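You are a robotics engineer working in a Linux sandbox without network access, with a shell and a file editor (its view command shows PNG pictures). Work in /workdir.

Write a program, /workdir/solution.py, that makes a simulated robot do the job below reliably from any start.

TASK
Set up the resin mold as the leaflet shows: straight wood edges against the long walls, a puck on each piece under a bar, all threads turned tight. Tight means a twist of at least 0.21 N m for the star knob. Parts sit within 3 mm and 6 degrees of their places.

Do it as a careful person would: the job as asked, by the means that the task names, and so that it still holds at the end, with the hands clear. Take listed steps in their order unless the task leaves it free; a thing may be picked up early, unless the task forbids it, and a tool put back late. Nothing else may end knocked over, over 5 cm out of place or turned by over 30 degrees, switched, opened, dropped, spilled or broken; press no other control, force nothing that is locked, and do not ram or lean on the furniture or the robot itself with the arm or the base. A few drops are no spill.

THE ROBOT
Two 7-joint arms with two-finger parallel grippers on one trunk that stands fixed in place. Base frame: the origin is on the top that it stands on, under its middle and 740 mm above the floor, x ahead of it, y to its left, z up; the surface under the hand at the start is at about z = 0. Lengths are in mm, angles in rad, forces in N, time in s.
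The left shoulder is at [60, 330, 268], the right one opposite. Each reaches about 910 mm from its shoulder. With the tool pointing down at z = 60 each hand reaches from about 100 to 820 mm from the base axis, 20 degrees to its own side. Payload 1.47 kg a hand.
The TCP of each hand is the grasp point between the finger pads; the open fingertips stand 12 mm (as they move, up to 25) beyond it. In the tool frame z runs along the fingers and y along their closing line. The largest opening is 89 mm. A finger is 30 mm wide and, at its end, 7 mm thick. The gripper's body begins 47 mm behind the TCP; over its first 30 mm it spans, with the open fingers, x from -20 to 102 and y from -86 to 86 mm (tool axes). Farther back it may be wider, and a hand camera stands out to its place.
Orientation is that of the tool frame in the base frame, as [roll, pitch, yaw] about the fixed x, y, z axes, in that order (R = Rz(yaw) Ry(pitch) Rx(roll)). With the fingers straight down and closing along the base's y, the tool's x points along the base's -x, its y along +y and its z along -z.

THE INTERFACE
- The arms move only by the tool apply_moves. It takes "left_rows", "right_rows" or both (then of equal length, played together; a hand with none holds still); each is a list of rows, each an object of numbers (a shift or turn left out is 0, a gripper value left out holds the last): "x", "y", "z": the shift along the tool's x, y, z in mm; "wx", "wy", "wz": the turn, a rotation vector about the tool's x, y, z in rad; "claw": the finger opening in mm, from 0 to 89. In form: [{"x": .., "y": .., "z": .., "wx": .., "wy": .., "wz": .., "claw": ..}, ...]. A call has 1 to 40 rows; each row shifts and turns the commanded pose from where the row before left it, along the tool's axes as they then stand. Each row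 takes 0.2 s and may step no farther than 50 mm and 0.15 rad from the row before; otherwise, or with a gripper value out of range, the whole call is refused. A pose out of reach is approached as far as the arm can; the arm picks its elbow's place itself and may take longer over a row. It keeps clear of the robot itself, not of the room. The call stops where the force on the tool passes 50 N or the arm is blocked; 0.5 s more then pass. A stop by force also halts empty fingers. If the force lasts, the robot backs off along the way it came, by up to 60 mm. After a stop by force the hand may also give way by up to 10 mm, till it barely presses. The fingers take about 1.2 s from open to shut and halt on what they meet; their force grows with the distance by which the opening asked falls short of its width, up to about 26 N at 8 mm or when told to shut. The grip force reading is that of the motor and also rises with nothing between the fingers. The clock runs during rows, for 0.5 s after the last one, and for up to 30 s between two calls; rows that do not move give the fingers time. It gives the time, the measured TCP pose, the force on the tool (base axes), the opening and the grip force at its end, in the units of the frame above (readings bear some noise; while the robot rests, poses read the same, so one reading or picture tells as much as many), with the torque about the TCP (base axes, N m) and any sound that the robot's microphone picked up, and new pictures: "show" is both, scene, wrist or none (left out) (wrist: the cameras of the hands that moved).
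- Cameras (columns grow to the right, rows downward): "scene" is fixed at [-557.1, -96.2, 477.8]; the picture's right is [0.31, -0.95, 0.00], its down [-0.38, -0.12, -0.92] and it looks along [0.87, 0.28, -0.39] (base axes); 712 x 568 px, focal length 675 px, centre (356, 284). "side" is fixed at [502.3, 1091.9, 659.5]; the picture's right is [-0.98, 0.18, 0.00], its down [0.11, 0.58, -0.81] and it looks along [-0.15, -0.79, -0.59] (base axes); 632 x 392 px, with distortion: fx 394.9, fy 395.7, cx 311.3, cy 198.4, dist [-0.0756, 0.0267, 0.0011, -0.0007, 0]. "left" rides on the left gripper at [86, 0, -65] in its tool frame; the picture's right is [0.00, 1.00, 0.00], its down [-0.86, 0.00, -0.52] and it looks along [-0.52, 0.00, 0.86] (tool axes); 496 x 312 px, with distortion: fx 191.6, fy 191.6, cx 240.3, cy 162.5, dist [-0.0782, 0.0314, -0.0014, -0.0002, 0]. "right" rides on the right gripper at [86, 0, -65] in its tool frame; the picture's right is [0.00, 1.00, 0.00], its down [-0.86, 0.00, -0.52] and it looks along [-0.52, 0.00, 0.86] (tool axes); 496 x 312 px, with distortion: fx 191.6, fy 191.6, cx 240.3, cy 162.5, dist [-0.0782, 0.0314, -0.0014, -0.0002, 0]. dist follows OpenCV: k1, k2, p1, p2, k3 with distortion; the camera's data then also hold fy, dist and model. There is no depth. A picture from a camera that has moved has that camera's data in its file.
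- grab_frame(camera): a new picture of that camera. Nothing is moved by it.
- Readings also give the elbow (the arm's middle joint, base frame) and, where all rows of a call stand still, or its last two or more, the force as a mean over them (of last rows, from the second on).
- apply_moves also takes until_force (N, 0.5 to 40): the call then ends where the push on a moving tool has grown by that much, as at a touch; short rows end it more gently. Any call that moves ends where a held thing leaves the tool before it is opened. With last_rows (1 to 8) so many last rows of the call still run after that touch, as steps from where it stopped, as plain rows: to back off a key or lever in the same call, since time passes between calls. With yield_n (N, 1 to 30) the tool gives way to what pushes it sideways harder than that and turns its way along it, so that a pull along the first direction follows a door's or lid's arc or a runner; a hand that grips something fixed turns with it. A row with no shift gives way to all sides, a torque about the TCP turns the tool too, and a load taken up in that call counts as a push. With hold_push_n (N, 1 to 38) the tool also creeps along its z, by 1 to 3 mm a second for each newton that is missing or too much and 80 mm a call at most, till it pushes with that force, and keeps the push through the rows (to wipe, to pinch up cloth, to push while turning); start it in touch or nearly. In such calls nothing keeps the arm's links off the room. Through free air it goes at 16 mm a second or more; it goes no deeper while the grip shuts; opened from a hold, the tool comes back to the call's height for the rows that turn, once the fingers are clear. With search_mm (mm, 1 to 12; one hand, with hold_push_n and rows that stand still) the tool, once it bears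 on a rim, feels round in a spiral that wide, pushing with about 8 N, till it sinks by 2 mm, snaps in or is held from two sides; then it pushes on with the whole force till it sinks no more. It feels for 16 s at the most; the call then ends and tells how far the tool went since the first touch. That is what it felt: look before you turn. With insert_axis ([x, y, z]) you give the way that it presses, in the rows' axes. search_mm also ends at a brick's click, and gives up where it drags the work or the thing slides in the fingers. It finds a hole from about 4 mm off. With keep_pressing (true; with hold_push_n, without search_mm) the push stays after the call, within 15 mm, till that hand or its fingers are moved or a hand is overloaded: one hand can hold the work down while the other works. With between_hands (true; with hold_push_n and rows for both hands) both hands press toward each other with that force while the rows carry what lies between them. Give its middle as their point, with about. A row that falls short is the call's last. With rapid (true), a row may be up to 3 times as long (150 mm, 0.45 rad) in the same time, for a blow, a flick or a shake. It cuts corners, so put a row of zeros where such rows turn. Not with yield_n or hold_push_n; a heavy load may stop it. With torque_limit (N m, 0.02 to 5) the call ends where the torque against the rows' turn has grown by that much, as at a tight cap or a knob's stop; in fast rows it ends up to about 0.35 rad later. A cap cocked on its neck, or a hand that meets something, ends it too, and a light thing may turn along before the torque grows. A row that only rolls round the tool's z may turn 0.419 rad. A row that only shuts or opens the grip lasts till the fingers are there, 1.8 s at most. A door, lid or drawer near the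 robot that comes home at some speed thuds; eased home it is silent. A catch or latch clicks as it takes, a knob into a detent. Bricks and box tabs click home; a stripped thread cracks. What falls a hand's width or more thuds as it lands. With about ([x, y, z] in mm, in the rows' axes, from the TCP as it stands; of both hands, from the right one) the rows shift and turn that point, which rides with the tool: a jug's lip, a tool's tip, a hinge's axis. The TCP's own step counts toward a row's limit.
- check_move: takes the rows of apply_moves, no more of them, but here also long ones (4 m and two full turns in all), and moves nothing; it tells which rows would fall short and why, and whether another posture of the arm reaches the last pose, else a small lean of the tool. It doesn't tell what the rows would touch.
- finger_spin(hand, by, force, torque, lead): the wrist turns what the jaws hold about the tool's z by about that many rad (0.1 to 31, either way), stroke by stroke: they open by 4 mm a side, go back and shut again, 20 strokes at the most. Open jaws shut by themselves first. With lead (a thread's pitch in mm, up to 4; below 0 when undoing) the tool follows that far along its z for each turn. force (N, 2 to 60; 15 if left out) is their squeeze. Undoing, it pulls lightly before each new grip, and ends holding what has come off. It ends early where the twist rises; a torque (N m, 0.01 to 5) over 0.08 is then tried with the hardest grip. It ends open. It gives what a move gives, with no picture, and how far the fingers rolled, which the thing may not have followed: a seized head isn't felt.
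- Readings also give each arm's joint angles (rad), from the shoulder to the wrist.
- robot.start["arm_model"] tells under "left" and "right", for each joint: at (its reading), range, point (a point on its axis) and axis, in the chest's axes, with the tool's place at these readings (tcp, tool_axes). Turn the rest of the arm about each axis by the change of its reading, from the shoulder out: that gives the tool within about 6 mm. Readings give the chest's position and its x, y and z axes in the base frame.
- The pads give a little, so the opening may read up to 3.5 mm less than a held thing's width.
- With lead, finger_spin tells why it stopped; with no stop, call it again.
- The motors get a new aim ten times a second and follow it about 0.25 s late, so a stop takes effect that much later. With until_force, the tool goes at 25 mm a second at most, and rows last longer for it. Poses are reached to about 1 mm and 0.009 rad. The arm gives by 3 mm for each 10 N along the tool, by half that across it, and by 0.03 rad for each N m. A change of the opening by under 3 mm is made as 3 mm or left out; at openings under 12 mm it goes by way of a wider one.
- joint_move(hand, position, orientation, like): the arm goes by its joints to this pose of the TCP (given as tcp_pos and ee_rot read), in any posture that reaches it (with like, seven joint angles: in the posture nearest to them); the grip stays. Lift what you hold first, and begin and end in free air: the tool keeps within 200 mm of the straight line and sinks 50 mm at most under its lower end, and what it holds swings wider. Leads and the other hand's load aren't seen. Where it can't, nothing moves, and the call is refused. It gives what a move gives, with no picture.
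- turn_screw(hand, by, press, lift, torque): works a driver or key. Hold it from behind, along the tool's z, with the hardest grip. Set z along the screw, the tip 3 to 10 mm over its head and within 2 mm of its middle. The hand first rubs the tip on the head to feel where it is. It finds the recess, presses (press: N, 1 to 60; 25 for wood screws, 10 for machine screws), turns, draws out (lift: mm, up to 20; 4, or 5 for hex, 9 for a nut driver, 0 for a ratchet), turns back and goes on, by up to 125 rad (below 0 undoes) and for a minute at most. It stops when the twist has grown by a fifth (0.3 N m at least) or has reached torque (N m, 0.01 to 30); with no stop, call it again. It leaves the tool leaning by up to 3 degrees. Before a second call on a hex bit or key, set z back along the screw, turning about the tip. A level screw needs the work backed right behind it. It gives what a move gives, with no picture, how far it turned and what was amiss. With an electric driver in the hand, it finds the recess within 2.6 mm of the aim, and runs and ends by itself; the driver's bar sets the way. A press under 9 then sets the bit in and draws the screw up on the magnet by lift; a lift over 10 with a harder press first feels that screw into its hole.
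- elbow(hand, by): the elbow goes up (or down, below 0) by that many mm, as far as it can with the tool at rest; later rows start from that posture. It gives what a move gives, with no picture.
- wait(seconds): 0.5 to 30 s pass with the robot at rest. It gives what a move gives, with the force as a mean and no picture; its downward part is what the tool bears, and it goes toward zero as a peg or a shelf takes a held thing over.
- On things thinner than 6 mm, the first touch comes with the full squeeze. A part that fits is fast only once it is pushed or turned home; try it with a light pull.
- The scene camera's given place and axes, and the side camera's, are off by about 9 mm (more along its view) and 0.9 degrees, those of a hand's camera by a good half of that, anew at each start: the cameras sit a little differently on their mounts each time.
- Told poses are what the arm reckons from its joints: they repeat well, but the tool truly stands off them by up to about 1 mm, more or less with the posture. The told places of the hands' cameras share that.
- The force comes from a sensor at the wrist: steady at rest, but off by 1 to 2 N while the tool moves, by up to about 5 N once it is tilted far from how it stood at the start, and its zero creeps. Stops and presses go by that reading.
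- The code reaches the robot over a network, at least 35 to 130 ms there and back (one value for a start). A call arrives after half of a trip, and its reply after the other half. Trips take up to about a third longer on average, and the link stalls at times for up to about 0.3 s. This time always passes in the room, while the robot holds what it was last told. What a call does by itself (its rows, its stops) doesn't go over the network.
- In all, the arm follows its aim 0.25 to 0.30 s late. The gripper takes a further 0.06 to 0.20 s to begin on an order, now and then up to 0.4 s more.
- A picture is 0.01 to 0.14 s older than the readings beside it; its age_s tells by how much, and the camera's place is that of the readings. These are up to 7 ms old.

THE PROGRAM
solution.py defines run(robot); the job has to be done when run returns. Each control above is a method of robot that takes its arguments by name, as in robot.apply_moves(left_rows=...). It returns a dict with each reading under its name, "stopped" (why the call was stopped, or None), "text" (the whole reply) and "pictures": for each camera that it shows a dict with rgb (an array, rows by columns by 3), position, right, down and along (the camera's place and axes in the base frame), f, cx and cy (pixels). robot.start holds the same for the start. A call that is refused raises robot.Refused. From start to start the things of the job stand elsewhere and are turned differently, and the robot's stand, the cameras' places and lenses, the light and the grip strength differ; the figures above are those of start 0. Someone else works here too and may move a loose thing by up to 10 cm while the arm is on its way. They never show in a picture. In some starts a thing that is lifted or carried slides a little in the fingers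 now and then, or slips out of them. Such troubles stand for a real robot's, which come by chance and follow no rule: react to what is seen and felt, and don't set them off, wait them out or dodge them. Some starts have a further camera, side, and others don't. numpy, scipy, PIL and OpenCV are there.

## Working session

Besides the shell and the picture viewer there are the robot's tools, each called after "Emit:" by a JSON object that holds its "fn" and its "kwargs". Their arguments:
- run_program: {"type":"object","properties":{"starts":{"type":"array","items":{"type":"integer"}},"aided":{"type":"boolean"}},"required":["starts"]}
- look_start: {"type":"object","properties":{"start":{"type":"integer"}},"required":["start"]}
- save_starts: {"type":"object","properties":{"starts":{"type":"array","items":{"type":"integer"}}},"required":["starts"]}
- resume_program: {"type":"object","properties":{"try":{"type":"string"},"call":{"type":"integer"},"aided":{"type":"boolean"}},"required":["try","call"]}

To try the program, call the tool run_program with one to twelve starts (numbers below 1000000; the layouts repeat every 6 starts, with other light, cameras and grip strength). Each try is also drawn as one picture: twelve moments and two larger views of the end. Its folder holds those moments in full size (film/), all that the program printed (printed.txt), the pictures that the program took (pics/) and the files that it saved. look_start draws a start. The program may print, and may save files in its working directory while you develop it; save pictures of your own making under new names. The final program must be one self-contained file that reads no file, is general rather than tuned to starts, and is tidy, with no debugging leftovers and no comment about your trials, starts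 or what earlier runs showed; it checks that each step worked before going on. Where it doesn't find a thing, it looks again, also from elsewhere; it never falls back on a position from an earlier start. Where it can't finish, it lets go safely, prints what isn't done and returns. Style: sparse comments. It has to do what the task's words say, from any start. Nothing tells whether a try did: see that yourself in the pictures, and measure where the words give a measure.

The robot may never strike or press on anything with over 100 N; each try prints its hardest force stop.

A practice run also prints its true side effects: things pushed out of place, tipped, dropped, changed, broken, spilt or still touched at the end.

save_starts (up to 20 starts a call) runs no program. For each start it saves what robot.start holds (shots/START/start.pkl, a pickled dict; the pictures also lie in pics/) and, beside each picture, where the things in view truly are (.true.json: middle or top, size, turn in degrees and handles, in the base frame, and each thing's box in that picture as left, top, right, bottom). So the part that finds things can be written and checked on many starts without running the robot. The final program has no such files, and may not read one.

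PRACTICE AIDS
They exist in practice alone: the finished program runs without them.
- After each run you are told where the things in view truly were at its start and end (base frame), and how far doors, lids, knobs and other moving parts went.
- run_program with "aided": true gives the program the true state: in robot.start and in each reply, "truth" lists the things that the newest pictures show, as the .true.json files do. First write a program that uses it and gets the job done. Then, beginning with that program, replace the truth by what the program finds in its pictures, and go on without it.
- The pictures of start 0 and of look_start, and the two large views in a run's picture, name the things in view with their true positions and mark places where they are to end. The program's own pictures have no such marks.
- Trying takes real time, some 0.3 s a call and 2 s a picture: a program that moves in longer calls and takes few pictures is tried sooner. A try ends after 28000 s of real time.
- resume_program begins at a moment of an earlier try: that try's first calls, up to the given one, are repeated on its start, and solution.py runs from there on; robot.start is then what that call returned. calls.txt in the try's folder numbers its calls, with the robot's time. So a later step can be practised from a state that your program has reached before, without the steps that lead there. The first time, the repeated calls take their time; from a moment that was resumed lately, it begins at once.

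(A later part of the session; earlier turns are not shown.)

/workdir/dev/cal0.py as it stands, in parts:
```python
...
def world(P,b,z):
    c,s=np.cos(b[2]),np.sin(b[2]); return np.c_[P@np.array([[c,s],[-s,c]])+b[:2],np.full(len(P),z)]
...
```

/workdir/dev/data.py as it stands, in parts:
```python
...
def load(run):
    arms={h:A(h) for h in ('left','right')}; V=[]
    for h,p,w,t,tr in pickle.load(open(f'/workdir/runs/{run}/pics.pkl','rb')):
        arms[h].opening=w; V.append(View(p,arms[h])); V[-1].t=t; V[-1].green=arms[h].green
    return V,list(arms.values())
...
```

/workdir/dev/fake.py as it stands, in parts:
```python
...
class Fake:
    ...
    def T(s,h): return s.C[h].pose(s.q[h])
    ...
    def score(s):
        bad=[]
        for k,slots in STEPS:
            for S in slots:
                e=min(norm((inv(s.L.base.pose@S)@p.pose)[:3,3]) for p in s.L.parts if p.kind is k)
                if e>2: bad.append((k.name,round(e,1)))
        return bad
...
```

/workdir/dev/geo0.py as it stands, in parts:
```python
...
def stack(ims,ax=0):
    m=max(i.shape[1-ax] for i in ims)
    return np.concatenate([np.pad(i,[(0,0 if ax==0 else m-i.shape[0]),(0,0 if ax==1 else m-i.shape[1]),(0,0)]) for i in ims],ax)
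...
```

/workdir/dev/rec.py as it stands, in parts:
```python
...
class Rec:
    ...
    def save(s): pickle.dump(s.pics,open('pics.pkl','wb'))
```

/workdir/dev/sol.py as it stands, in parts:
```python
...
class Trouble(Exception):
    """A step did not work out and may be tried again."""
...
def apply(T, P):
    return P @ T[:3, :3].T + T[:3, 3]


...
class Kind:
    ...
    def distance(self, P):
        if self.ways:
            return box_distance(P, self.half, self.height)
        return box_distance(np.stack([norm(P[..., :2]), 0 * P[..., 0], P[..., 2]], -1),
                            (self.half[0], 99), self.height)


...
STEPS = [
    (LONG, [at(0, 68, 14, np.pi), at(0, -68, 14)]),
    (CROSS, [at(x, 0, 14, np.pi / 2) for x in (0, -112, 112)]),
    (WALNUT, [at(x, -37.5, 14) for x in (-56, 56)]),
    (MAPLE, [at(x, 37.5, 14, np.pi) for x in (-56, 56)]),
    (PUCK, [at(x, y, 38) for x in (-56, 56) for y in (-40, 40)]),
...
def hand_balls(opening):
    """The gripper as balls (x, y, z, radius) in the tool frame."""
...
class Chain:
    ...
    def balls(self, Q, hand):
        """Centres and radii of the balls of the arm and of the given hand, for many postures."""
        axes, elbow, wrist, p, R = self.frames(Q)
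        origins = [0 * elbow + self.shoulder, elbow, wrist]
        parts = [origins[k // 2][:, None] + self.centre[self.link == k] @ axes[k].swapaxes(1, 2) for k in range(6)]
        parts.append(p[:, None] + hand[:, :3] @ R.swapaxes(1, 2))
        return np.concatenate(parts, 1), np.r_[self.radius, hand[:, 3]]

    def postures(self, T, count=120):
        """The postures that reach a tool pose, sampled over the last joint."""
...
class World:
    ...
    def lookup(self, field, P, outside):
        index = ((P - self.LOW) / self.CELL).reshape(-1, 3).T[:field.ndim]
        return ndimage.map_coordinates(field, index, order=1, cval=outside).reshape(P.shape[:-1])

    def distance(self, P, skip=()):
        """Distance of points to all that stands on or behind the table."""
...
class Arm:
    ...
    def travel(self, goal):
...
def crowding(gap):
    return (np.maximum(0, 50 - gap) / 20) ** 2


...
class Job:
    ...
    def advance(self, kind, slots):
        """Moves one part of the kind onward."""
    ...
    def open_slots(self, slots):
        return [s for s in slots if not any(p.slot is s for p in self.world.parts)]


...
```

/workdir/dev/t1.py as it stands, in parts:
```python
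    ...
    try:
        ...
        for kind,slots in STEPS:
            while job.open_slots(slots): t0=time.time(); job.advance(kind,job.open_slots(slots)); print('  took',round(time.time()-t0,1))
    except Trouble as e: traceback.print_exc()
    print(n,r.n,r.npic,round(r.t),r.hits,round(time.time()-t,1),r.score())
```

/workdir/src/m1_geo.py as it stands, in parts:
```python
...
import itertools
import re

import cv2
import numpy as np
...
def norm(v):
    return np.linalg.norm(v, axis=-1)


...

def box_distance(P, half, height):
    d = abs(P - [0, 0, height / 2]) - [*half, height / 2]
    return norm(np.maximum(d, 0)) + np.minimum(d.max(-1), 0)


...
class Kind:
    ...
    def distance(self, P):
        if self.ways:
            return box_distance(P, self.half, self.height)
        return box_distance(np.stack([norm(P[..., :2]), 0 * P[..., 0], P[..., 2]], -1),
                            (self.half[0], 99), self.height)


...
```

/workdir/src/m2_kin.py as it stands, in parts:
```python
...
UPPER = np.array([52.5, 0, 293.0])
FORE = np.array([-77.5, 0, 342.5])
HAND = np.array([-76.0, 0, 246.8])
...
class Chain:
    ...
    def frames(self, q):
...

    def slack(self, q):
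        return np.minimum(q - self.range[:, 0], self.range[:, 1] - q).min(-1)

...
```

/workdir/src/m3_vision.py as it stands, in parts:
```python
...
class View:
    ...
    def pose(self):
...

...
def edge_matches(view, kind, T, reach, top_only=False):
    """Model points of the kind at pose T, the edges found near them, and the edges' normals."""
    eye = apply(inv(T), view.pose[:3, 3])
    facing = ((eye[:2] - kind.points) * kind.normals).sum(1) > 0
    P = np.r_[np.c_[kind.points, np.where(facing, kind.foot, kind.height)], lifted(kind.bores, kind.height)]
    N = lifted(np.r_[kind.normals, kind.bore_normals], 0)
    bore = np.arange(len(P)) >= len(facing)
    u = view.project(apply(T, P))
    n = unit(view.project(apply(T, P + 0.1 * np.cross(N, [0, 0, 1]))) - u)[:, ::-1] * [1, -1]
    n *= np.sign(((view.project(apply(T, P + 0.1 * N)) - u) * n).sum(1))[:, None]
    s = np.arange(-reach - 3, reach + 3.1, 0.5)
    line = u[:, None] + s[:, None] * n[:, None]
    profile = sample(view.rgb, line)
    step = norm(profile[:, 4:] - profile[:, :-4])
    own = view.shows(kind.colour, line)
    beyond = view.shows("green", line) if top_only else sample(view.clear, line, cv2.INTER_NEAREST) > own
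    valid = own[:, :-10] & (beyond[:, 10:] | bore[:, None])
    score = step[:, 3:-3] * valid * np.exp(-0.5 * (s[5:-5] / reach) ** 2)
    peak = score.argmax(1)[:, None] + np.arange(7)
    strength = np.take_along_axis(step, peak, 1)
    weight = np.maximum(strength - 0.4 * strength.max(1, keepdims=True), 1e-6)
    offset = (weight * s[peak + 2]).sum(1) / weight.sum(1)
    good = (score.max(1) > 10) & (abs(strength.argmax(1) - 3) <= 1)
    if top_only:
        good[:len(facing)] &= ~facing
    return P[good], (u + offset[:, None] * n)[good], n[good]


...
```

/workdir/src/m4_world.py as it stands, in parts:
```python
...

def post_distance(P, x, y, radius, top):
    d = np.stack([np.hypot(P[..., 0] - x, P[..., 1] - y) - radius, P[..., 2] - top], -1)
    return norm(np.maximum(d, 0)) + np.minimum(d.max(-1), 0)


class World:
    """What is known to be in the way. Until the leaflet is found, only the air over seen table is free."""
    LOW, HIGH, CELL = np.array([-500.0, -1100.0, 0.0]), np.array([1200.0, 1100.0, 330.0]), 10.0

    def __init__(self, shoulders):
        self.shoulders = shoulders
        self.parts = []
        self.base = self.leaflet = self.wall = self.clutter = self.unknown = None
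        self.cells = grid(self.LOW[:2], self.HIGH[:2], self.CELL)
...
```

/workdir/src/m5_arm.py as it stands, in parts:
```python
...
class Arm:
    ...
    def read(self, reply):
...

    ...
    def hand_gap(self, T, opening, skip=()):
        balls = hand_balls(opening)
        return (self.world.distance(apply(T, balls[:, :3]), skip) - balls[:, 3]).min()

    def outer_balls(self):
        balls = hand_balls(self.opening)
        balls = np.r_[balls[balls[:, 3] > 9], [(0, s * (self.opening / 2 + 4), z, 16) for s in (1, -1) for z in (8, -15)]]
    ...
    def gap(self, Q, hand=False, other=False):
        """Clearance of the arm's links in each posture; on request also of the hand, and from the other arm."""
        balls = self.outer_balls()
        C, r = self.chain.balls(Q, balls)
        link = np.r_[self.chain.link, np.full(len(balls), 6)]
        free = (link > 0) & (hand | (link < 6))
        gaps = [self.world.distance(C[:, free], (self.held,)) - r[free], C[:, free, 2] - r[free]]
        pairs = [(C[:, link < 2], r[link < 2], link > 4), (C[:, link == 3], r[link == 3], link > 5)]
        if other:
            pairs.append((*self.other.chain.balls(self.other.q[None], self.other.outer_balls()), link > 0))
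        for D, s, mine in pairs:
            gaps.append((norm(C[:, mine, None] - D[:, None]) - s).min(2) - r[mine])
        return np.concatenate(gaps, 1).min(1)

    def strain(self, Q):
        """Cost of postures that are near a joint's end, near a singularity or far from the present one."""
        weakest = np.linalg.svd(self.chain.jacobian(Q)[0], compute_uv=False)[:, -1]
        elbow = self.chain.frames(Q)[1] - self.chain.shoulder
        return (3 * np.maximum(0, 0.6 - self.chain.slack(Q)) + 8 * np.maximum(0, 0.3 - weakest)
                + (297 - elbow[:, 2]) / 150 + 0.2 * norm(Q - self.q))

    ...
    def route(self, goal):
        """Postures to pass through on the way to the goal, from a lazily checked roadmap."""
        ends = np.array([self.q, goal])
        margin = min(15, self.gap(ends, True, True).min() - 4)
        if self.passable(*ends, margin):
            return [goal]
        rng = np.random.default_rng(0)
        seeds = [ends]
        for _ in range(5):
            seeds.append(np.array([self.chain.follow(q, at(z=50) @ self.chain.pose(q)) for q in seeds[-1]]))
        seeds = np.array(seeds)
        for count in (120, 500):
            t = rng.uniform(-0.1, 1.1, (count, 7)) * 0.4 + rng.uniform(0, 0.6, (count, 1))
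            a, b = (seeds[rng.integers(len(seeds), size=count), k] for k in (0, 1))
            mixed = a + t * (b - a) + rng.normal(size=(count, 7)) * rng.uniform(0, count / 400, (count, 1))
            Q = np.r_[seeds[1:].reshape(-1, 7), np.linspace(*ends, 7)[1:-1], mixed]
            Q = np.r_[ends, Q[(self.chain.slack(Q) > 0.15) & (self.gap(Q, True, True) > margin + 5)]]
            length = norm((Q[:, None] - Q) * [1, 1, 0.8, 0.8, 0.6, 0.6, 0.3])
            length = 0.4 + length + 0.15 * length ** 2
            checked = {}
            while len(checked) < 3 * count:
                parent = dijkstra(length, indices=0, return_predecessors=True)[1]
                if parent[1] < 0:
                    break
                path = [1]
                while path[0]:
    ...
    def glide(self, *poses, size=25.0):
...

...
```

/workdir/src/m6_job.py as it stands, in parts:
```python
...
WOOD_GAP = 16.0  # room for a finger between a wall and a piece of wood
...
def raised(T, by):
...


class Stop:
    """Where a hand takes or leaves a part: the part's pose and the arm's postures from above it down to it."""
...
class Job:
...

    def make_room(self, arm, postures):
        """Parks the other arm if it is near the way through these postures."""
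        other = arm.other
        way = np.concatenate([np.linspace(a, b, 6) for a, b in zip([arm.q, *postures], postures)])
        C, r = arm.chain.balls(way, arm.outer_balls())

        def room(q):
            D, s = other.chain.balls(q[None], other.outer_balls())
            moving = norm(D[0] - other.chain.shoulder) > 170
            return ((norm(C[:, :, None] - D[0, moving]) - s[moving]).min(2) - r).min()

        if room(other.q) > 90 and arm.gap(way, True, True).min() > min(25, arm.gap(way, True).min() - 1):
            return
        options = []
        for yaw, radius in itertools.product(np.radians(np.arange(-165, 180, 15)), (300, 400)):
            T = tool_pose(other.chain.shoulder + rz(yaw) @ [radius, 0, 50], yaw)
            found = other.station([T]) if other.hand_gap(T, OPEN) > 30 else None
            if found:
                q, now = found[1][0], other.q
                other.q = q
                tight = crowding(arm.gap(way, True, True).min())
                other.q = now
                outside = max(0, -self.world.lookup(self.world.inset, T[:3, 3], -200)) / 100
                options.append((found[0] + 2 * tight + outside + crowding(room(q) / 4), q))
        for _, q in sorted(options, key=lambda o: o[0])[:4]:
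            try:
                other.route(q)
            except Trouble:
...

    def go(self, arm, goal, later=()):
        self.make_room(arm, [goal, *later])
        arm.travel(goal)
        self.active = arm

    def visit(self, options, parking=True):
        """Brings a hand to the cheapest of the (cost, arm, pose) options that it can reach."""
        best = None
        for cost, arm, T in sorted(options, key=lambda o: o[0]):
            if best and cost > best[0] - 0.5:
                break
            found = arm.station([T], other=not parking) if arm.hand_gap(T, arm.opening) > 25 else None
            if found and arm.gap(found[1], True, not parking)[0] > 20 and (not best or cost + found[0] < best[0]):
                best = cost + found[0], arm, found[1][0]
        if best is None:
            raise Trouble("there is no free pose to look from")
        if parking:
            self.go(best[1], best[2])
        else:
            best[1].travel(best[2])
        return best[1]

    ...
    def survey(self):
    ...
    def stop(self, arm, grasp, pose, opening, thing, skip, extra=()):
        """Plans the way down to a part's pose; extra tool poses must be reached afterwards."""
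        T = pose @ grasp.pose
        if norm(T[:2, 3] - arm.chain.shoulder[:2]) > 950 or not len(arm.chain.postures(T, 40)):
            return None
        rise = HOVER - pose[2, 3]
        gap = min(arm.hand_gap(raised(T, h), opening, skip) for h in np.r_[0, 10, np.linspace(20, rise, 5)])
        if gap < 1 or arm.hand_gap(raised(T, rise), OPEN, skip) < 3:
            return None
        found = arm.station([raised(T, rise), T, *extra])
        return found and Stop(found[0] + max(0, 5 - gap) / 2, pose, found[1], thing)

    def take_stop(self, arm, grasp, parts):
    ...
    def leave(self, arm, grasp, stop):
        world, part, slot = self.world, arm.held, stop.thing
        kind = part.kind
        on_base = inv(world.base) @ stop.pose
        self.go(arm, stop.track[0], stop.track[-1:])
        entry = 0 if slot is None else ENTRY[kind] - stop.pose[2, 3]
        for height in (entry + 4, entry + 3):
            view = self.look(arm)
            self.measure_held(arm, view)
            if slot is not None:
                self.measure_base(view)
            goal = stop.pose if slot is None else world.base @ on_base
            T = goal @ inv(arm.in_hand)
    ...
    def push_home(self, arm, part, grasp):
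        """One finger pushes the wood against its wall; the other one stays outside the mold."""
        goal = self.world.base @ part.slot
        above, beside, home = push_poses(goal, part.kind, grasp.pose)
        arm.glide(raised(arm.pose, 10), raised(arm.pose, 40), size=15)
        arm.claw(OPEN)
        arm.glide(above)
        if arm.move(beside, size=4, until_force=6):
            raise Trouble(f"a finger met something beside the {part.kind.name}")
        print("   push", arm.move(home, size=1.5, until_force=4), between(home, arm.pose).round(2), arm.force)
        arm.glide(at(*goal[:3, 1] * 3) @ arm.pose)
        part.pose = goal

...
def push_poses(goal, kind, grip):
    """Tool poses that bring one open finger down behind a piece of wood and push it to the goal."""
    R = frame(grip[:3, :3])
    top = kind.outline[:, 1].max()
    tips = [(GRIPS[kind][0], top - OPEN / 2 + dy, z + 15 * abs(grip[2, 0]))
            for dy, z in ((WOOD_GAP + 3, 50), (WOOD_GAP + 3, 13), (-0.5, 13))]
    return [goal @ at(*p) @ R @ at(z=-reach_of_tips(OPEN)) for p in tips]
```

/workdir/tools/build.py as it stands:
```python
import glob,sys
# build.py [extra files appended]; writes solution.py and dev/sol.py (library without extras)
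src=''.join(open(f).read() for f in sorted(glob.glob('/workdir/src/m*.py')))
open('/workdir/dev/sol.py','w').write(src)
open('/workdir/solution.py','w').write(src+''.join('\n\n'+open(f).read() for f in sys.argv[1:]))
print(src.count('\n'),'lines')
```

```bash
cd /workdir; python - <<'E'
s=open('src/m1_geo.py').read()
s=s.replace("    return np.linalg.norm(v, axis=-1)","    return np.sqrt(np.einsum(\"...i,...i\", v, v))")
s=s.replace('''def box_distance(P, half, height):
    d = abs(P - [0, 0, height / 2]) - [*half, height / 2]
    return norm(np.maximum(d, 0)) + np.minimum(d.max(-1), 0)
''','''def beyond(*excess):
    """Signed distance from a solid, given how far points lie outside it in each direction."""
    return np.sqrt(sum(np.maximum(d, 0) ** 2 for d in excess)) + np.minimum(reduce(np.maximum, excess), 0)


def box_distance(P, half, height):
    return beyond(abs(P[..., 0]) - half[0], abs(P[..., 1]) - half[1], abs(P[..., 2] - height / 2) - height / 2)


def post_distance(P, x, y, radius, top):
    return beyond(np.sqrt((P[..., 0] - x) ** 2 + (P[..., 1] - y) ** 2) - radius, P[..., 2] - top)


def ball_gaps(C, r, D, s):
    """Clearance of each ball (C, r) from the balls (D, s), for many postures."""
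    square = norm(C)[:, None] ** 2 + norm(D)[..., None] ** 2 - 2 * D @ C.swapaxes(1, 2)
    return (np.sqrt(abs(square)) - s[:, None]).min(1) - r
''')
s=s.replace('''        if self.ways:
            return box_distance(P, self.half, self.height)
        return box_distance(np.stack([norm(P[..., :2]), 0 * P[..., 0], P[..., 2]], -1),
                            (self.half[0], 99), self.height)
''','''        if self.ways:
            return box_distance(P, self.half, self.height)
        return beyond(norm(P[..., :2]) - self.half[0], abs(P[..., 2] - self.height / 2) - self.height / 2)
''')
s=s.replace("import re\n","import re\nfrom functools import reduce\n")
open('src/m1_geo.py','w').write(s)
s=open('src/m3_vision.py').read()
s=s.replace("beyond = view","outside = view").replace("(beyond[:, 10:]","(outside[:, 10:]")
open('src/m3_vision.py','w').write(s)
s=open('src/m4_world.py').read()
a=s.index("def post_distance"); b=s.index("class World")
s=s[:a]+s[b:]
open('src/m4_world.py','w').write(s)
s=open('src/m5_arm.py').read()
s=s.replace("gaps.append((norm(C[:, mine, None] - D[:, None]) - s).min(2) - r[mine])","gaps.append(ball_gaps(C[:, mine], r[mine], D, s))")
open('src/m5_arm.py','w').write(s)
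s=open('src/m6_job.py').read()
s=s.replace("return ((norm(C[:, :, None] - D[0, moving]) - s[moving]).min(2) - r).min()","return ball_gaps(C, r, D[:, moving], s[moving]).min()")
open('src/m6_job.py','w').write(s)
E
python tools/build.py; cd dev; cat > p2.py <<'E'
from data import *
import time
r=Fake(0); job=Job(r)
orig=Arm.route
def route(self,goal):
    t=time.time()
    try:
        out=orig(self,goal); print('route',self.name,len(out),round(time.time()-t,2)); return out
    except Trouble:
        ends=np.array([self.q,goal])
        print('FAIL',self.name,self.q,goal,self.pose[:3,3],self.chain.pose(goal)[:3,3],'other',self.other.pose[:3,3],self.other.q,self.gap(ends,True,True),self.gap(ends,True),self.gap(ends),round(time.time()-t,1)); 
        global nf; nf+=1
        if nf>3: sys.exit()
        raise
nf=0
Arm.route=route
job.survey()
E
timeout 550 python p2.py 2>&1 | cut -c1-400 | tail -45
```

```text
1305 lines
route left 1 0.0
route right 1 0.0
route left 1 0.0
route right 1 0.0
route left 1 0.0
route right 1 0.0
route left 1 0.0
route right 1 0.0
route left 1 0.01
route left 1 0.0
route left 1 0.01
route left 1 0.01
route left 1 0.0
route left 1 0.01
route right 1 0.01
route right 1 0.0
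route right 1 0.01
route right 1 0.01
route left 1 0.01
route left 1 0.0
FAIL right [ 0.386  0.468  0.521  1.754  0.334  0.839 -1.461] [ 1.137 -0.411  0.79   2.051  0.292  1.396 -0.263] [404.184 172.264 171.486] [-140.1    16.31  318.1 ] other [739.153 395.995 191.468] [ 0.157  0.47  -0.295  1.732  0.367  0.48  -0.359] [26.544 26.544] [26.544 26.544] [26.544 26.544] 5.7
FAIL right [ 0.386  0.468  0.521  1.754  0.334  0.839 -1.461] [ 0.312  0.369  2.441  2.054 -0.239  1.38   0.216] [404.184 172.264 171.486] [-286.51 -130.1   318.1 ] other [739.153 395.995 191.468] [ 0.157  0.47  -0.295  1.732  0.367  0.48  -0.359] [26.544 26.544] [26.544 26.544] [26.544 26.544] 5.2
FAIL right [ 0.386  0.468  0.521  1.754  0.334  0.839 -1.461] [ 0.574  0.369  2.441  2.054 -0.239  1.38   0.216] [404.184 172.264 171.486] [-326.47  -226.572  318.1  ] other [739.153 395.995 191.468] [ 0.157  0.47  -0.295  1.732  0.367  0.48  -0.359] [26.544 26.544] [26.544 26.544] [26.544 26.544] 4.8
FAIL right [ 0.386  0.468  0.521  1.754  0.334  0.839 -1.461] [ 0.051  0.369  2.441  2.054 -0.239  1.38   0.216] [404.184 172.264 171.486] [-222.943  -47.257  318.1  ] other [739.153 395.995 191.468] [ 0.157  0.47  -0.295  1.732  0.367  0.48  -0.359] [26.544 26.544] [26.544 26.544] [26.544 26.544] 5.5
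```

```bash
cd /workdir; python - <<'E'
s=open('src/m5_arm.py').read()
old=s[s.index("        for count in (120, 500):"):s.index("            length = norm((Q[:, None]")]
new='''        for count in (100, 400):
            t = rng.uniform(-0.1, 1.1, (count, 7)) * 0.4 + rng.uniform(0, 0.6, (count, 1))
            a, b = (seeds[rng.integers(len(seeds), size=count), k] for k in (0, 1))
            mixed = a + t * (b - a)
            folded = np.array([self.chain.folded(*rng.uniform((190, 330), (420, 520))) for _ in mixed])
            folded[:, 0] = mixed[:, 0] + mixed[:, 2] * np.cos(mixed[:, 1])
            folded[:, 6] = mixed[:, 6]
            mixed += rng.normal(size=(count, 7)) * rng.uniform(0, count / 400, (count, 1))
            Q = np.r_[seeds[1:].reshape(-1, 7), np.linspace(*ends, 7)[1:-1], mixed, folded[::2]]
            Q = np.r_[ends, Q[(self.chain.slack(Q) > 0.15) & (self.gap(Q, True, True) > margin + 5)]]
'''
s=s.replace(old,new)
open('src/m5_arm.py','w').write(s)
s=open('src/m2_kin.py').read()
s=s.replace('''    def slack(self, q):''','''    def folded(self, radius, z):
        """The plain posture with the tool straight down, so far ahead of the shoulder and so high."""
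        wrist = np.array([radius + HAND[0], z + HAND[2] - self.shoulder[2]])
        l1, l2 = norm(UPPER), norm(FORE)
        bend = np.arccos((wrist @ wrist - l1 ** 2 - l2 ** 2) / (2 * l1 * l2))
        q2 = np.arctan2(*wrist) - np.arctan2(l2 * np.sin(bend), l1 + l2 * np.cos(bend)) - np.arctan2(*UPPER[::2])
        q4 = bend + np.arctan2(*UPPER[::2]) - np.arctan2(*FORE[::2])
        return np.array([0, q2, 0, q4, 0, np.pi - q2 - q4, 0])

    def slack(self, q):''')
open('src/m2_kin.py','w').write(s)
E
python tools/build.py; cd dev; python - <<'E'
from data import *
d=pickle.load(open('/workdir/shots/0/start.pkl','rb'))
for h in('left','right'):
    c=Chain(d,h); print(c.range.T)
    for r,z in((190,330),(220,420),(190,520),(300,400),(420,330)):
        q=c.folded(r,z); T=c.pose(q); print(q,T[:3,3],T[:3,0],T[:3,2],c.slack(q),c.frames(q)[1])
    q[0]=.5; print(c.pose(q)[:3,3])
E
```

```text
1318 lines
[[-3.054 -2.025 -3.054 -0.052 -3.054 -1.658 -3.054]
 [ 3.054  2.059  3.054  3.159  3.054  3.107  3.054]]
[ 0.    -1.009  0.     2.489  0.     1.662  0.   ] [249.9 329.9 330. ] [ 1.  0. -0.] [-0.  0. -1.] 0.6698010415489573 [-160.157  329.9    468.55 ]
[ 0.    -0.789  0.     2.125  0.     1.806  0.   ] [279.9 329.9 420. ] [ 1.  0. -0.] [-0.  0. -1.] 1.0336861119872878 [-111.155  329.9    511.709]
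[ 0.    -0.682  0.     1.73   0.     2.094  0.   ] [249.9 329.9 520. ] [1. 0. 0.] [ 0.  0. -1.] 1.012961082490738 [-84.122 329.9   528.605]
[ 0.    -0.562  0.     2.058  0.     1.645  0.   ] [359.9 329.9 400. ] [1. 0. 0.] [ 0.  0. -1.] 1.1006411787123334 [-51.87  329.9   543.985]
[ 0.    -0.201  0.     1.962  0.     1.38   0.   ] [479.9 329.9 330. ] [ 1.  0. -0.] [-0.  0. -1.] 1.196622876784449 [ 52.917 329.9   565.684]
[428.485 128.541 330.   ]
[[-3.054 -2.025 -3.054 -0.052 -3.054 -1.658 -3.054]
 [ 3.054  2.059  3.054  3.159  3.054  3.107  3.054]]
[ 0.    -1.009  0.     2.489  0.     1.662  0.   ] [ 249.9 -330.1  330. ] [ 1.  0. -0.] [-0.  0. -1.] 0.6698010415489573 [-160.157 -330.1    468.55 ]
[ 0.    -0.789  0.     2.125  0.     1.806  0.   ] [ 279.9 -330.1  420. ] [ 1.  0. -0.] [-0.  0. -1.] 1.0336861119872878 [-111.155 -330.1    511.709]
[ 0.    -0.682  0.     1.73   0.     2.094  0.   ] [ 249.9 -330.1  520. ] [1. 0. 0.] [ 0.  0. -1.] 1.012961082490738 [ -84.122 -330.1    528.605]
[ 0.    -0.562  0.     2.058  0.     1.645  0.   ] [ 359.9 -330.1  400. ] [1. 0. 0.] [ 0.  0. -1.] 1.1006411787123334 [ -51.87  -330.1    543.985]
[ 0.    -0.201  0.     1.962  0.     1.38   0.   ] [ 479.9 -330.1  330. ] [ 1.  0. -0.] [-0.  0. -1.] 1.196622876784449 [  52.917 -330.1    565.684]
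[ 428.485 -128.741  330.   ]
```

```bash
cd /workdir; python - <<'E'
s=open('src/m6_job.py').read()
old=s[s.index("        options = []\n        for yaw, radius in itertools.product(np.radians(np.arange(-165"):s.index("    def go(self, arm, goal")]
new='''        Q = np.array([other.chain.folded(radius, 420) + [turn, 0, 0, 0, 0, 0, np.clip(other.q[6], -1.5, 1.5)]
                      for turn in np.arange(-2.6, 1, 0.2) for radius in (220, 320)])
        options, now = [], other.q
        for q, gap in zip(Q, other.gap(Q, True)):
            other.q = q
            tight = crowding(arm.gap(way, True, True).min())
            other.q = now
            outside = max(0, -self.world.lookup(self.world.inset, other.chain.pose(q)[:3, 3], -200)) / 100
            if gap > 25:
                options.append((0.3 * norm(q - now) + crowding(gap) + 2 * tight + outside + crowding(room(q) / 4), q))
        for _, q in sorted(options, key=lambda o: o[0])[:4]:
            try:
                other.route(q)
            except Trouble:
                continue
            return other.travel(q)

'''
s=s.replace(old,new)
open('src/m6_job.py','w').write(s)
E
python tools/build.py; cd dev; cat > p2.py <<'E'
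from data import *
import time,traceback
orig=Arm.route
def route(self,goal):
    t=time.time()
    try:
        out=orig(self,goal)
        if time.time()-t>.5: print('route',self.name,len(out),round(time.time()-t,2))
        return out
    except Trouble:
        ends=np.array([self.q,goal])
        print('FAIL',self.name,self.q,goal,self.pose[:3,3],self.chain.pose(goal)[:3,3],'other',self.other.pose[:3,3],self.other.q,self.gap(ends,True,True),self.gap(ends,True),self.gap(ends),round(time.time()-t,1)); 
        raise
Arm.route=route
exec(open('t1.py').read())
E
timeout 550 python p2.py 0 2>&1 | grep -v "^   \(held\|base\|off\|short\)" | cut -c1-400 | tail -65
```

```text
1317 lines
route left 4 2.7
   left at [ 0.426 -0.044  0.     0.     0.    -0.002] 72
  took 9.9
maple piece left [130.  40.] -> [439. 231.] slot 1.0 2.1 3.6
   push None [-0.52 -0.43  0.18 -0.    0.   -0.  ] [0 0 0]
   left at [-0.265 -0.034  0.     0.     0.    -0.002] 71
  took 2.0
puck left [ 289. -127.] -> [384. 132.] slot 0.0 1.8 3.0
  File "<string>", line 9, in <module>
  File "/workdir/dev/sol.py", line 1301, in advance
    self.take(arm, grasp, take, leave.track[[0, -1]])
    ~~~~~~~~~^^^^^^^^^^^^^^^^^^^^^^^^^^^^^^^^^^^^^^^^
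  File "/workdir/dev/sol.py", line 1191, in take
    self.go(arm, stop.track[0], [stop.track[-1], *later])
    ~~~~~~~^^^^^^^^^^^^^^^^^^^^^^^^^^^^^^^^^^^^^^^^^^^^^^
  File "/workdir/dev/sol.py", line 953, in go
    arm.travel(goal)
    ~~~~~~~~~~^^^^^^
  File "/workdir/dev/sol.py", line 837, in travel
    for q in self.route(goal):
             ~~~~~~~~~~^^^^^^
  File "/workdir/dev/p2.py", line 7, in route
    out=orig(self,goal)
  File "/workdir/dev/sol.py", line 801, in route
    raise Trouble(f"the {self.name} arm finds no free way")
sol.Trouble: the right arm finds no free way
 [0.791 0.41  0.751 0.    0.    0.   ] 11
   left at [-0.625 -0.095  0.     0.     0.     0.   ] 4
  took 11.1
puck left [ 228. -180.] -> [454. 219.] slot 0.0 1.8 2.7
   left at [-0.423 -0.     0.     0.     0.     0.   ] 2
  took 8.2
puck left [  46. -141.] -> [392. 270.] slot 0.0 2.0 3.0
   left at [-0.553 -0.17   0.     0.     0.     0.   ] 6
  took 5.7
puck left [ 306. -202.] -> [322. 183.] slot 0.0 2.1 3.4
   left at [-0.558 -0.079  0.     0.     0.     0.   ] 8
  took 3.9
clamp bar left [237.  -8.] -> [423. 244.] slot 0.0 1.6 1.5
   left at [ 0.127 -0.028  0.     0.     0.     0.001] 120
  took 2.4
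clamp bar left [273. -42.] -> [353. 158.] slot 0.0 1.9 1.7
   left at [0.108 0.    0.    0.    0.    0.   ] 117
  took 1.9
star knob left [358. 380.] -> [405. 115.] slot 0.0 2.2 1.5
   spin [405.3 114.7 103.1] None 
   spin [405.3 114.6  98.3] None 
   spin [405.5 114.8  94.4] tight 
   left at [-0.158 -0.05   0.     0.     0.     0.   ] 38
  took 5.2
star knob left [326. 352.] -> [476. 202.] slot 0.0 2.6 1.6
   spin [476.1 201.7 102.5] None 
   spin [476.  201.5  98.4] None 
   spin [476.1 201.4  94.5] tight 
   left at [-0.071  0.036  0.     0.     0.     0.   ] 39
  took 4.4
star knob left [239. 280.] -> [370. 287.] slot 0.0 3.0 2.1
   spin [369.3 287.3 103.1] None 
   spin [370.  287.1  98.3] None 
   spin [370.2 287.5  94.6] tight 
   left at [-0.245  0.046  0.     0.     0.     0.   ] 39
  took 3.1
star knob right [174. 237.] -> [300. 200.] slot 0.0 2.4 2.4
FAIL right [-1.8   -0.789  0.     2.125  0.     1.806  0.168] [-2.356 -0.569 -2.43   1.704 -0.423  1.028  0.072] [   9.818 -544.309  419.823] [173.548 236.514 130.484] other [380.302 329.826 420.073] [ 0.    -0.477  0.     1.939  0.     1.68   0.169] [26.544 23.152] [26.544 26.544] [26.544 26.544] 3.6
0 482 122 1096 {('world', 'rows', 'left'): (165, np.float64(-1.7), [366.0, 285.0, 78.0], np.float64(3.5)), ('arm', 'joint', 'right'): (174, np.float64(-4.5), [151.0, 249.0, 285.0], np.float64(25.0)), ('arm', 'rows', 'right'): (176, np.float64(-29.1), [118.0, 264.0, 239.0], np.float64(25.0)), ('world', 'rows', 'right'): (179, np.float64(-2.1), [186.0, 301.0, 25.0], np.float64(3.5)), ('arm', 'joint'
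```

```bash
cd /workdir; python - <<'E'
s=open('src/m5_arm.py').read()
s=s.replace('''        balls = hand_balls(opening)
        return (self.world.distance(apply(T, balls[:, :3]), skip) - balls[:, 3]).min()
''','''        balls = hand_balls(opening)
        P = apply(T, balls[:, :3])
        shoulders = [post_distance(P, x, y, 56, z + 50) for x, y, z in self.world.shoulders]
        return (np.min([self.world.distance(P, skip), *shoulders], 0) - balls[:, 3]).min()
''')
old=s[s.index("        pairs = [(C[:, link < 2]"):s.index("    def strain")]
new='''        for near, far in ((link < 2, link > 4), (link == 3, link > 5)):
            gaps.append(ball_gaps(C[:, far], r[far], C[:, near], r[near]))
        if other:
            gaps.append(ball_gaps(C, r, *self.other.chain.balls(self.other.q[None], self.other.outer_balls())))
        return np.concatenate(gaps, 1).min(1)

    def apart(self, Q, others):
        """For each posture of the other arm, its least clearance from this arm in the postures Q."""
        C, r = self.chain.balls(Q, self.outer_balls())
        D, s = self.other.chain.balls(others, self.other.outer_balls())
        return np.array([ball_gaps(C, r, d[None], s).min() for d in D])

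    def parks(self):
        """Free postures with the hand drawn in high above the table."""
        Q = np.array([self.chain.folded(radius, 420) + [turn, 0, 0, 0, 0, 0, np.clip(self.q[6], -1.5, 1.5)]
                      for turn in np.arange(-2.6, 1.5, 0.25) for radius in (220, 320)])
        return Q[self.gap(Q, True) > 25]

'''
s=s.replace(old,new)
s=s.replace("(297 - elbow[:, 2]) / 150 + 0.2 * norm(Q - self.q))","(297 - elbow[:, 2]) / 150 + 0.3 * Q[:, 2] ** 2 + 0.1 * norm(Q - self.q))")
open('src/m5_arm.py','w').write(s)
s=open('src/m6_job.py').read()
old=s[s.index("    def make_room"):s.index("    def visit")]
new='''    def make_room(self, arm, postures):
        """Parks the other arm if it is near the way through these postures."""
        other = arm.other
        way = np.concatenate([np.linspace(a, b, 5) for a, b in zip([arm.q, *postures[:-1]], postures)])
        Q = np.r_[other.q[None], other.parks()]
        outside = np.maximum(0, -self.world.lookup(self.world.inset, other.chain.frames(Q)[3], -200))
        needed = arm.apart(np.array(postures), Q)
        cost = (crowding(arm.apart(way, Q) / 3) + 2 * crowding(needed) + outside / 100
                + 0.3 * norm(Q - other.q) + (crowding(other.gap(Q, True)) + 1) * (np.arange(len(Q)) > 0))
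        for i in [i for i in np.argsort(cost) if needed[i] > 10][:4]:
            if i == 0 or other.route(Q[i]):
                return i and other.travel(Q[i])
        raise Trouble(f"the {other.name} arm cannot make room")

    def go(self, arm, goal, later=()):
        self.make_room(arm, [goal, *later])
        arm.travel(goal)
        self.active = arm

'''
s=s.replace(old,new)
s=s.replace('''        return found and Stop(found[0] + max(0, 5 - gap) / 2, pose, found[1], thing)
''','''        if not found:
            return None
        cost, track = found
        apart = arm.apart(track[::2], arm.other.parks()).max(initial=0) if self.crowds(arm, T) else 99
        return Stop(cost + max(0, 5 - gap) / 2 + crowding(apart), pose, track, thing) if apart > 15 else None

    def crowds(self, arm, T):
        return norm(T[:2, 3] - arm.other.chain.shoulder[:2]) < 330
''')
s=s.replace("self.go(arm, stop.track[0], [stop.track[-1], *later])","self.go(arm, stop.track[0], [*stop.track[1:], *later])")
s=s.replace("self.go(arm, stop.track[0], stop.track[-1:])","self.go(arm, stop.track[0], stop.track[1:])")
s=s.replace("arm.glide(raised(arm.pose, 10), raised(arm.pose, 40), size=15)","arm.glide(raised(arm.pose, 10), raised(arm.pose, 66), size=15)")
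s=s.replace("((WOOD_GAP + 3, 50), (WOOD_GAP + 3, 13), (-0.5, 13))","((WOOD_GAP + 3, 78), (WOOD_GAP + 3, 13), (-0.5, 13))")
open('src/m6_job.py','w').write(s)
s=open('src/m5_arm.py').read()
s=s.replace('''        raise Trouble(f"the {self.name} arm finds no free way")

    # Moving''','''        return None

    # Moving''')
s=s.replace('''            for q in self.route(goal):
''','''            route = self.route(goal)
            if not route:
                raise Trouble(f"the {self.name} arm finds no free way")
            for q in route:
''')
s=s.replace('''"""Postures to pass through on the way to the goal, from a lazily checked roadmap."""''','''"""Postures to pass through on the way to the goal, from a lazily checked roadmap, or None."""''')
open('src/m5_arm.py','w').write(s)
s=open('dev/p2.py').read()
s=s.replace("        if time.time()-t>.5","        if not out: raise Trouble()\n        if time.time()-t>.5").replace("        raise\n","        return None\n")
open('dev/p2.py','w').write(s)
s=open('dev/t1.py').read()
s=s.replace("r.hits,round(time.time()-t,1),r.score())","round(time.time()-t,1),[(a,float(b)) for a,b in r.score()][:6]); [print('HIT',k,*np.array(v,object).ravel()) for k,v in r.hits.items()]")
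s=s.replace("; print('  took',round(time.time()-t0,1))","; time.time()-t0>8 and print('  took',round(time.time()-t0,1))").replace("traceback.print_exc()","print('TROUBLE',e,[f.name for f in traceback.extract_tb(e.__traceback__)])")
open('dev/t1.py','w').write(s)
E
python tools/build.py; cd dev; export OMP_NUM_THREADS=1 OPENBLAS_NUM_THREADS=1; (timeout 560 python -u p2.py 0 1 > /tmp/a.txt 2>&1 &  timeout 560 python -u p2.py 3 2 > /tmp/b.txt 2>&1; wait); cat /tmp/a.txt /tmp/b.txt | grep -v "^   \(held\|base\|off\|short\|left\|spin\|push\)" | cut -c1-300
```

```text
1324 lines
survey 54 22 111 41.6 19 1.2374224000481235
long wall left [524. 534.] -> [441. 158.] slot 0.0 2.0 1.5
long wall left [573. 453.] -> [335. 244.] slot 0.0 1.7 2.2
cross wall left [575. 359.] -> [458. 288.] slot 0.0 1.7 1.6
cross wall left [614. 317.] -> [388. 201.] slot 0.0 1.8 1.5
cross wall left [771. 396.] -> [318. 114.] slot 1.0 4.9 1.5
walnut piece left [ 80. 147.] -> [407. 258.] slot 0.5 2.6 3.5
walnut piece left [140. 281.] -> [100. 130.] spot 5.7 6.8 2.2
walnut piece left [100. 130.] -> [335. 171.] slot 0.5 2.3 4.1
maple piece left [187.  61.] -> [439. 231.] slot 0.5 2.2 3.5
maple piece left [ 89. -43.] -> [130.  40.] spot 2.9 3.3 2.2
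maple piece left [130.  40.] -> [369. 143.] slot 0.5 2.6 3.7
puck left [ 289. -127.] -> [454. 219.] slot 0.0 1.6 2.8
  took 11.8
puck left [ 228. -180.] -> [384. 132.] slot 0.0 1.7 2.7
  took 8.9
puck left [ 306. -202.] -> [392. 270.] slot 0.0 1.9 3.0
puck left [  46. -141.] -> [322. 183.] slot 0.0 2.5 3.4
clamp bar left [237.  -8.] -> [423. 244.] slot 0.0 1.5 1.4
clamp bar left [273. -42.] -> [353. 158.] slot 0.0 1.8 1.7
star knob left [358. 380.] -> [406. 115.] slot 0.0 2.1 1.4
star knob left [327. 352.] -> [476. 202.] slot 0.0 2.6 1.6
star knob left [239. 280.] -> [370. 287.] slot 0.0 2.8 2.0
star knob right [174. 237.] -> [299. 200.] slot 0.0 2.3 2.1
0 485 127 1213 124.5 []
HIT ('world', 'rows', 'left') 177 -3.1 [186.0, 301.0, 23.0] 3.5
survey 58 23 109 37.7 19 0.9546749587397106
long wall left [470. 461.] -> [429.  93.] slot 0.0 1.6 2.0
long wall left [575. 396.] -> [340. 195.] slot 0.0 1.7 2.0
cross wall left [567. 288.] -> [384. 144.] slot 0.0 1.7 1.6
cross wall left [610. 233.] -> [468. 218.] slot 0.0 1.9 1.5
cross wall left [765. 348.] -> [299.  71.] slot 0.0 4.5 1.6
walnut piece left [144.  53.] -> [412. 197.] slot 0.5 2.4 3.4
walnut piece left [ 93. 153.] -> [327. 123.] slot 0.5 2.9 3.6
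maple piece left [201.  -9.] -> [355.  91.] slot 0.5 1.7 3.3
maple piece left [  70. -112.] -> [440. 164.] slot 0.5 2.8 3.3
puck left [ 253. -223.] -> [368.  77.] slot 0.0 1.9 2.8
  took 10.2
puck left [ 328. -230.] -> [400. 211.] slot 0.0 2.1 2.8
puck left [ 114. -189.] -> [453. 151.] slot 1.0 1.8 2.1
puck left [ 136. -280.] -> [ 310. -200.] spot 3.0 3.3 2.5
puck left [ 310. -200.] -> [315. 137.] slot 0.0 1.9 3.4
clamp bar left [227. -69.] -> [426. 181.] slot 0.0 1.6 1.5
TROUBLE the clamp bar did not go in ['<module>', 'advance', 'leave']
1 362 97 653 94.3 [('clamp bar', 24.1), ('clamp bar', 114.7), ('star knob', 123.1), ('star knob', 245.6), ('star knob', 106.0), ('star knob', 228.1)]
survey 49 19 93 28.6 19 1.0969183285397377
long wall right [159.  48.] -> [ 396. -208.] slot 0.0 1.6 1.6
long wall right [119.  -5.] -> [ 483. -104.] slot 0.5 2.0 1.8
cross wall right [267.  59.] -> [354. -84.] slot 0.0 1.5 1.6
cross wall right [271.   5.] -> [ 439. -156.] slot 0.0 1.5 1.5
cross wall right [159. 116.] -> [ 525. -228.] slot 0.0 1.7 1.5
walnut piece right [ 431. -466.] -> [ 383. -137.] slot 0.5 1.5 3.4
walnut piece right [ 616. -542.] -> [ 469. -209.] slot 0.8 2.1 3.3
maple piece right [ 563. -374.] -> [ 497. -176.] slot 0.5 1.9 3.4
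maple piece right [ 664. -462.] -> [ 411. -104.] slot 0.5 2.2 3.4
puck right [ 729. -431.] -> [ 509. -162.] slot 1.0 2.1 2.3
puck right [ 804. -346.] -> [423. -90.] slot 1.0 3.1 2.2
puck right [ 784. -500.] -> [ 457. -223.] slot 2.1 2.2 2.9
puck right [ 867. -420.] -> [ 371. -151.] slot 2.1 3.5 3.2
clamp bar right [ 647. -343.] -> [ 397. -120.] slot 0.0 2.0 1.7
clamp bar right [ 690. -284.] -> [ 482. -192.] slot 0.0 2.2 1.5
star knob right [ 402. -283.] -> [ 439. -245.] slot 0.0 1.6 1.4
star knob right [ 396. -346.] -> [441. -69.] slot 0.0 1.7 1.5
star knob right [ 245. -195.] -> [ 526. -141.] slot 0.0 2.6 1.6
star knob right [ 273. -241.] -> [ 353. -173.] slot 0.0 2.6 1.8
3 429 114 1105 80.7 []
survey 52 22 106 31.8 19 1.0460611963024524
long wall left [525. 508.] -> [417. 167.] slot 0.0 1.8 1.5
long wall left [598. 484.] -> [325. 267.] slot 0.0 2.0 2.4
cross wall left [554. 381.] -> [453. 294.] slot 0.0 1.7 1.6
cross wall left [629. 331.] -> [371. 218.] slot 0.0 1.9 1.8
cross wall left [705. 505.] -> [289. 141.] slot 0.0 3.1 2.1
walnut piece left [138. 189.] -> [397. 271.] slot 0.5 2.7 3.7
walnut piece right [ 33. 186.] -> [315. 194.] slot 0.5 2.2 4.2
maple piece right [187.  62.] -> [344. 163.] slot 0.5 2.4 3.9
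maple piece left [ 83. -69.] -> [160.  70.] spot 3.5 5.4 4.0
FAIL right [ 1.035  0.376  0.022  1.828 -0.009  0.942  0.31 ] [-2.35  -0.477  0.     1.938  0.     1.68   0.31 ] [332.958 151.354 134.109] [-164.768 -557.771  420.   ] other [-213.869  494.079  420.065] [-2.6   -0.477  0.     1.938  0.     1.68   0.975] [26.356 26.356] [26.356 26.356] [26.356 26.356
FAIL right [ 1.035  0.376  0.022  1.828 -0.009  0.942  0.31 ] [-2.1   -0.477  0.     1.938  0.     1.68   0.31 ] [332.958 151.354 134.109] [-101.451 -606.327  420.   ] other [-213.869  494.079  420.065] [-2.6   -0.477  0.     1.938  0.     1.68   0.975] [26.356 26.356] [26.356 26.356] [26.356 26.356
FAIL right [ 1.035  0.376  0.022  1.828 -0.009  0.942  0.31 ] [-2.35  -0.789  0.     2.125  0.     1.806  0.31 ] [332.958 151.354 134.109] [ -94.497 -486.624  420.   ] other [-213.869  494.079  420.065] [-2.6   -0.477  0.     1.938  0.     1.68   0.975] [26.356 26.356] [26.356 26.356] [26.356 26.356
FAIL right [ 1.035  0.376  0.022  1.828 -0.009  0.942  0.31 ] [-2.1   -0.789  0.     2.125  0.     1.806  0.31 ] [332.958 151.354 134.109] [ -50.966 -520.006  420.   ] other [-213.869  494.079  420.065] [-2.6   -0.477  0.     1.938  0.     1.68   0.975] [26.356 26.356] [26.356 26.356] [26.356 26.356
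TROUBLE the right arm cannot make room ['<module>', 'advance', 'take', 'go', 'make_room']
2 216 62 408 60.1 [('maple piece', 112.2), ('puck', 404.9), ('puck', 365.9), ('puck', 319.4), ('puck', 268.3), ('clamp bar', 315.4)]
```

```bash
cd /workdir; cat > dev/state.py <<'E'
import pickle
def table(G,robot):
    t={k:v for k,v in G.items() if (isinstance(v,type) and v.__module__==G['__name__']) or type(v).__name__=='Kind'}
    t['robot']=robot
    for i,(k,slots) in enumerate(G['STEPS']):
        for j,s in enumerate(slots): t[f's{i}{j}']=s
    return t
def dump(job,G,path):
    ids={id(v):k for k,v in table(G,job.robot).items()}
    class P(pickle.Pickler):
        def persistent_id(s,o): return ids.get(id(o))
    views,job.views=job.views,[]
    with open(path,'wb') as f: P(f).dump(job)
    job.views=views
def load(G,robot,path):
    t=table(G,robot)
    class U(pickle.Unpickler):
        def persistent_load(s,k): return t[k]
    return U(open(path,'rb')).load()
E
cat > dev/x_run.py <<'E'
def run(robot):
    import sys; sys.path.insert(0,'/workdir/dev')
    from rec import Rec
    import state
    resumed=robot.start['time_s']>0
    robot=Rec(robot)
    try:
        if resumed:
            job=state.load(globals(),robot,open('/workdir/dev/resume.txt').read().strip())
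        else:
            job=Job(robot); job.survey()
            print([(p.kind.name,*p.pose[:2,3].round().tolist()) for p in job.world.parts],[a.mount.round(3) for a in job.arms])
        for kind,slots in STEPS:
            while job.open_slots(slots):
                state.dump(job,globals(),f'state{robot.n}.pkl'); print('@',robot.n,len(robot.pics),end=' ')
                job.advance(kind,job.open_slots(slots))
    except Trouble as e: print('TROUBLE',e,robot.n)
    finally: robot.save()
E
python tools/build.py dev/x_run.py; head -5 runs/010_start12/calls.txt runs/010_start12/trace.txt | cut -c1-200
```

```text
1324 lines
==> runs/010_start12/calls.txt <==
1 1.0 s apply_moves
2 2.2 s apply_moves
3 3.2 s apply_moves
4 4.2 s apply_moves
5 8.1 s joint_move

==> runs/010_start12/trace.txt <==
1 t=1.0 apply_moves left {'left_rows': 2} real=0.6 p=[438.4, 467.0, 294.3] F=[-0.1, -0.1, 0.0] T=[0.01, -0.02, 0.0] w=88.9 g=0.1 q=[-1.1, -0.34, 0.66, 2.11, 0.21, 1.3, 2.61]
2 t=2.2 apply_moves left {'left_rows': 3} real=0.6 p=[438.1, 466.9, 350.4] F=[0.0, 0.0, 0.1] T=[0.01, 0.01, -0.01] w=88.9 g=0.0 q=[-1.1, -0.33, 0.63, 1.95, 0.19, 1.46, 2.62]
3 t=3.2 apply_moves right {'right_rows': 2} real=0.5 p=[388.3, 49.4, 303.0] F=[0.0, 0.0, 0.0] T=[0.0, 0.0, 0.0] w=88.9 g=0.1 q=[0.81, 0.08, 0.05, 1.74, -0.0, 1.33, -2.28]
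4 t=4.2 apply_moves right {'right_rows': 2} real=0.5 p=[388.4, 49.4, 349.7] F=[-0.5, 0.0, -0.3] T=[0.01, -0.06, 0.01] w=88.9 g=0.1 q=[0.81, 0.08, 0.05, 1.59, -0.01, 1.46, -2.28]
5 t=8.1 joint_move left {} real=2.1 p=[347.7, 349.6, 448.3] F=[0.0, 0.1, -0.1] T=[-0.01, 0.0, 0.0] w=88.9 g=0.1 q=[-0.41, -0.58, 0.2, 1.91, 0.12, 1.78, 0.34] like=[-0.42, -0.58, 0.2, 1.91, 0.12, 1.78,
```

Emit:
{"fn": "run_program", "kwargs": {"starts": [3]}}

```text
start 3: the program ran to its end; ended at 159 s after 85 calls; force stops 0; side effects: river long is still touched; picture: runs/011_start3/film.png
truly, at the start (base frame, mm): mold base middle [440.0, -156.0, 40.0], turned -40.0 degrees; long wall middle [119.0, -5.0, 20.0], turned -50.0 degrees; long wall middle [159.0, 48.0, 20.0], turned -49.0 degrees; cross wall middle [271.0, 5.0, 20.0], turned 45.0 degrees; cross wall middle [267.0, 59.0, 20.0], turned 42.0 degrees; cross wall middle [159.0, 116.0, 20.0], turned 50.0 degrees; walnut piece middle [432.0, -466.0, 12.0], turned -46.0 degrees; red puck middle [804.0, -346.0, 8.0], turned -61.0 degrees; walnut piece middle [616.0, -542.0, 12.0], turned -7.0 degrees; red puck middle [785.0, -500.0, 8.0], turned -17.0 degrees; maple piece middle [563.0, -375.0, 12.0], turned -45.0 degrees; red puck middle [730.0, -431.0, 8.0], turned -10.0 degrees; maple piece middle [664.0, -462.0, 12.0], turned -49.0 degrees; red puck middle [868.0, -420.0, 8.0], turned -33.0 degrees; clamp bar middle [647.0, -344.0, 5.0], turned 35.0 degrees; clamp bar middle [691.0, -285.0, 5.0], turned 48.0 degrees
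truly, at the end (base frame, mm): mold base middle [440.0, -156.0, 40.0], turned -40.0 degrees; long wall middle [119.0, -5.0, 20.0], turned -50.0 degrees; long wall middle [397.0, -208.0, 97.0], turned -40.0 degrees; cross wall middle [271.0, 5.0, 20.0], turned 45.0 degrees; cross wall middle [267.0, 59.0, 20.0], turned 42.0 degrees; cross wall middle [159.0, 116.0, 20.0], turned 50.0 degrees; walnut piece middle [432.0, -466.0, 12.0], turned -46.0 degrees; red puck middle [804.0, -346.0, 8.0], turned -61.0 degrees; walnut piece middle [616.0, -542.0, 12.0], turned -7.0 degrees; red puck middle [785.0, -500.0, 8.0], turned -17.0 degrees; maple piece middle [563.0, -375.0, 12.0], turned -45.0 degrees; red puck middle [730.0, -431.0, 8.0], turned -10.0 degrees; maple piece middle [664.0, -462.0, 12.0], turned -49.0 degrees; red puck middle [868.0, -420.0, 8.0], turned -33.0 degrees; clamp bar middle [647.0, -344.0, 5.0], turned 35.0 degrees; clamp bar middle [691.0, -285.0, 5.0], turned 48.0 degrees
[('walnut piece', 431.0, -466.0), ('star knob', 441.0, -367.0), ('star knob', 314.0, -239.0), ('star knob', 350.0, -303.0), ('long wall', 159.0, 47.0), ('long wall', 118.0, -6.0), ('cross wall', 271.0, 4.0), ('cross wall', 158.0, 116.0), ('cross wall', 267.0, 59.0), ('walnut piece', 615.0, -542.0), ('maple piece', 664.0, -462.0), ('maple piece', 563.0, -375.0), ('puck', 729.0, -432.0), ('puck', 785.0, -500.0), ('clamp bar', 647.0, -345.0), ('puck', 804.0, -346.0), ('puck', 867.0, -420.0), ('clamp bar', 690.0, -286.0), ('star knob', 264.0, -325.0)] [array([ 4.410e+00, -2.024e+00,  1.092e+01, -5.000e-03,  6.000e-03,
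        3.000e-03]), array([-0.157,  0.848,  1.698, -0.009, -0.002, -0.   ])]
@ 67 22 long wall right [159.  47.] -> [ 395. -208.] slot 0.0 1.6 1.5
   held [ 0.235  0.219 -0.314 -0.001 -0.006  0.004] [0.287 0.168 0.271 0.004 0.003 0.001] 93
   base [ 0.089 -0.238  0.     0.     0.     0.003] [0.485 0.141 0.    0.    0.    0.002] 98
   off [ 0.666 -0.309  0.004  0.003 -0.006  0.006]
   held [ 0.028 -0.013  0.004  0.    -0.001 -0.   ] [0.288 0.17  0.274 0.004 0.004 0.001] 91
   base [ 0.053 -0.051  0.     0.     0.    -0.   ] [0.521 0.136 0.    0.    0.    0.002] 93
   off [ 0.536  0.032  0.004 -0.003 -0.    -0.003]
   short 63.59175817881419 [ 0.2 -0.3 -1.7]
TROUBLE the long wall did not go in 85
```

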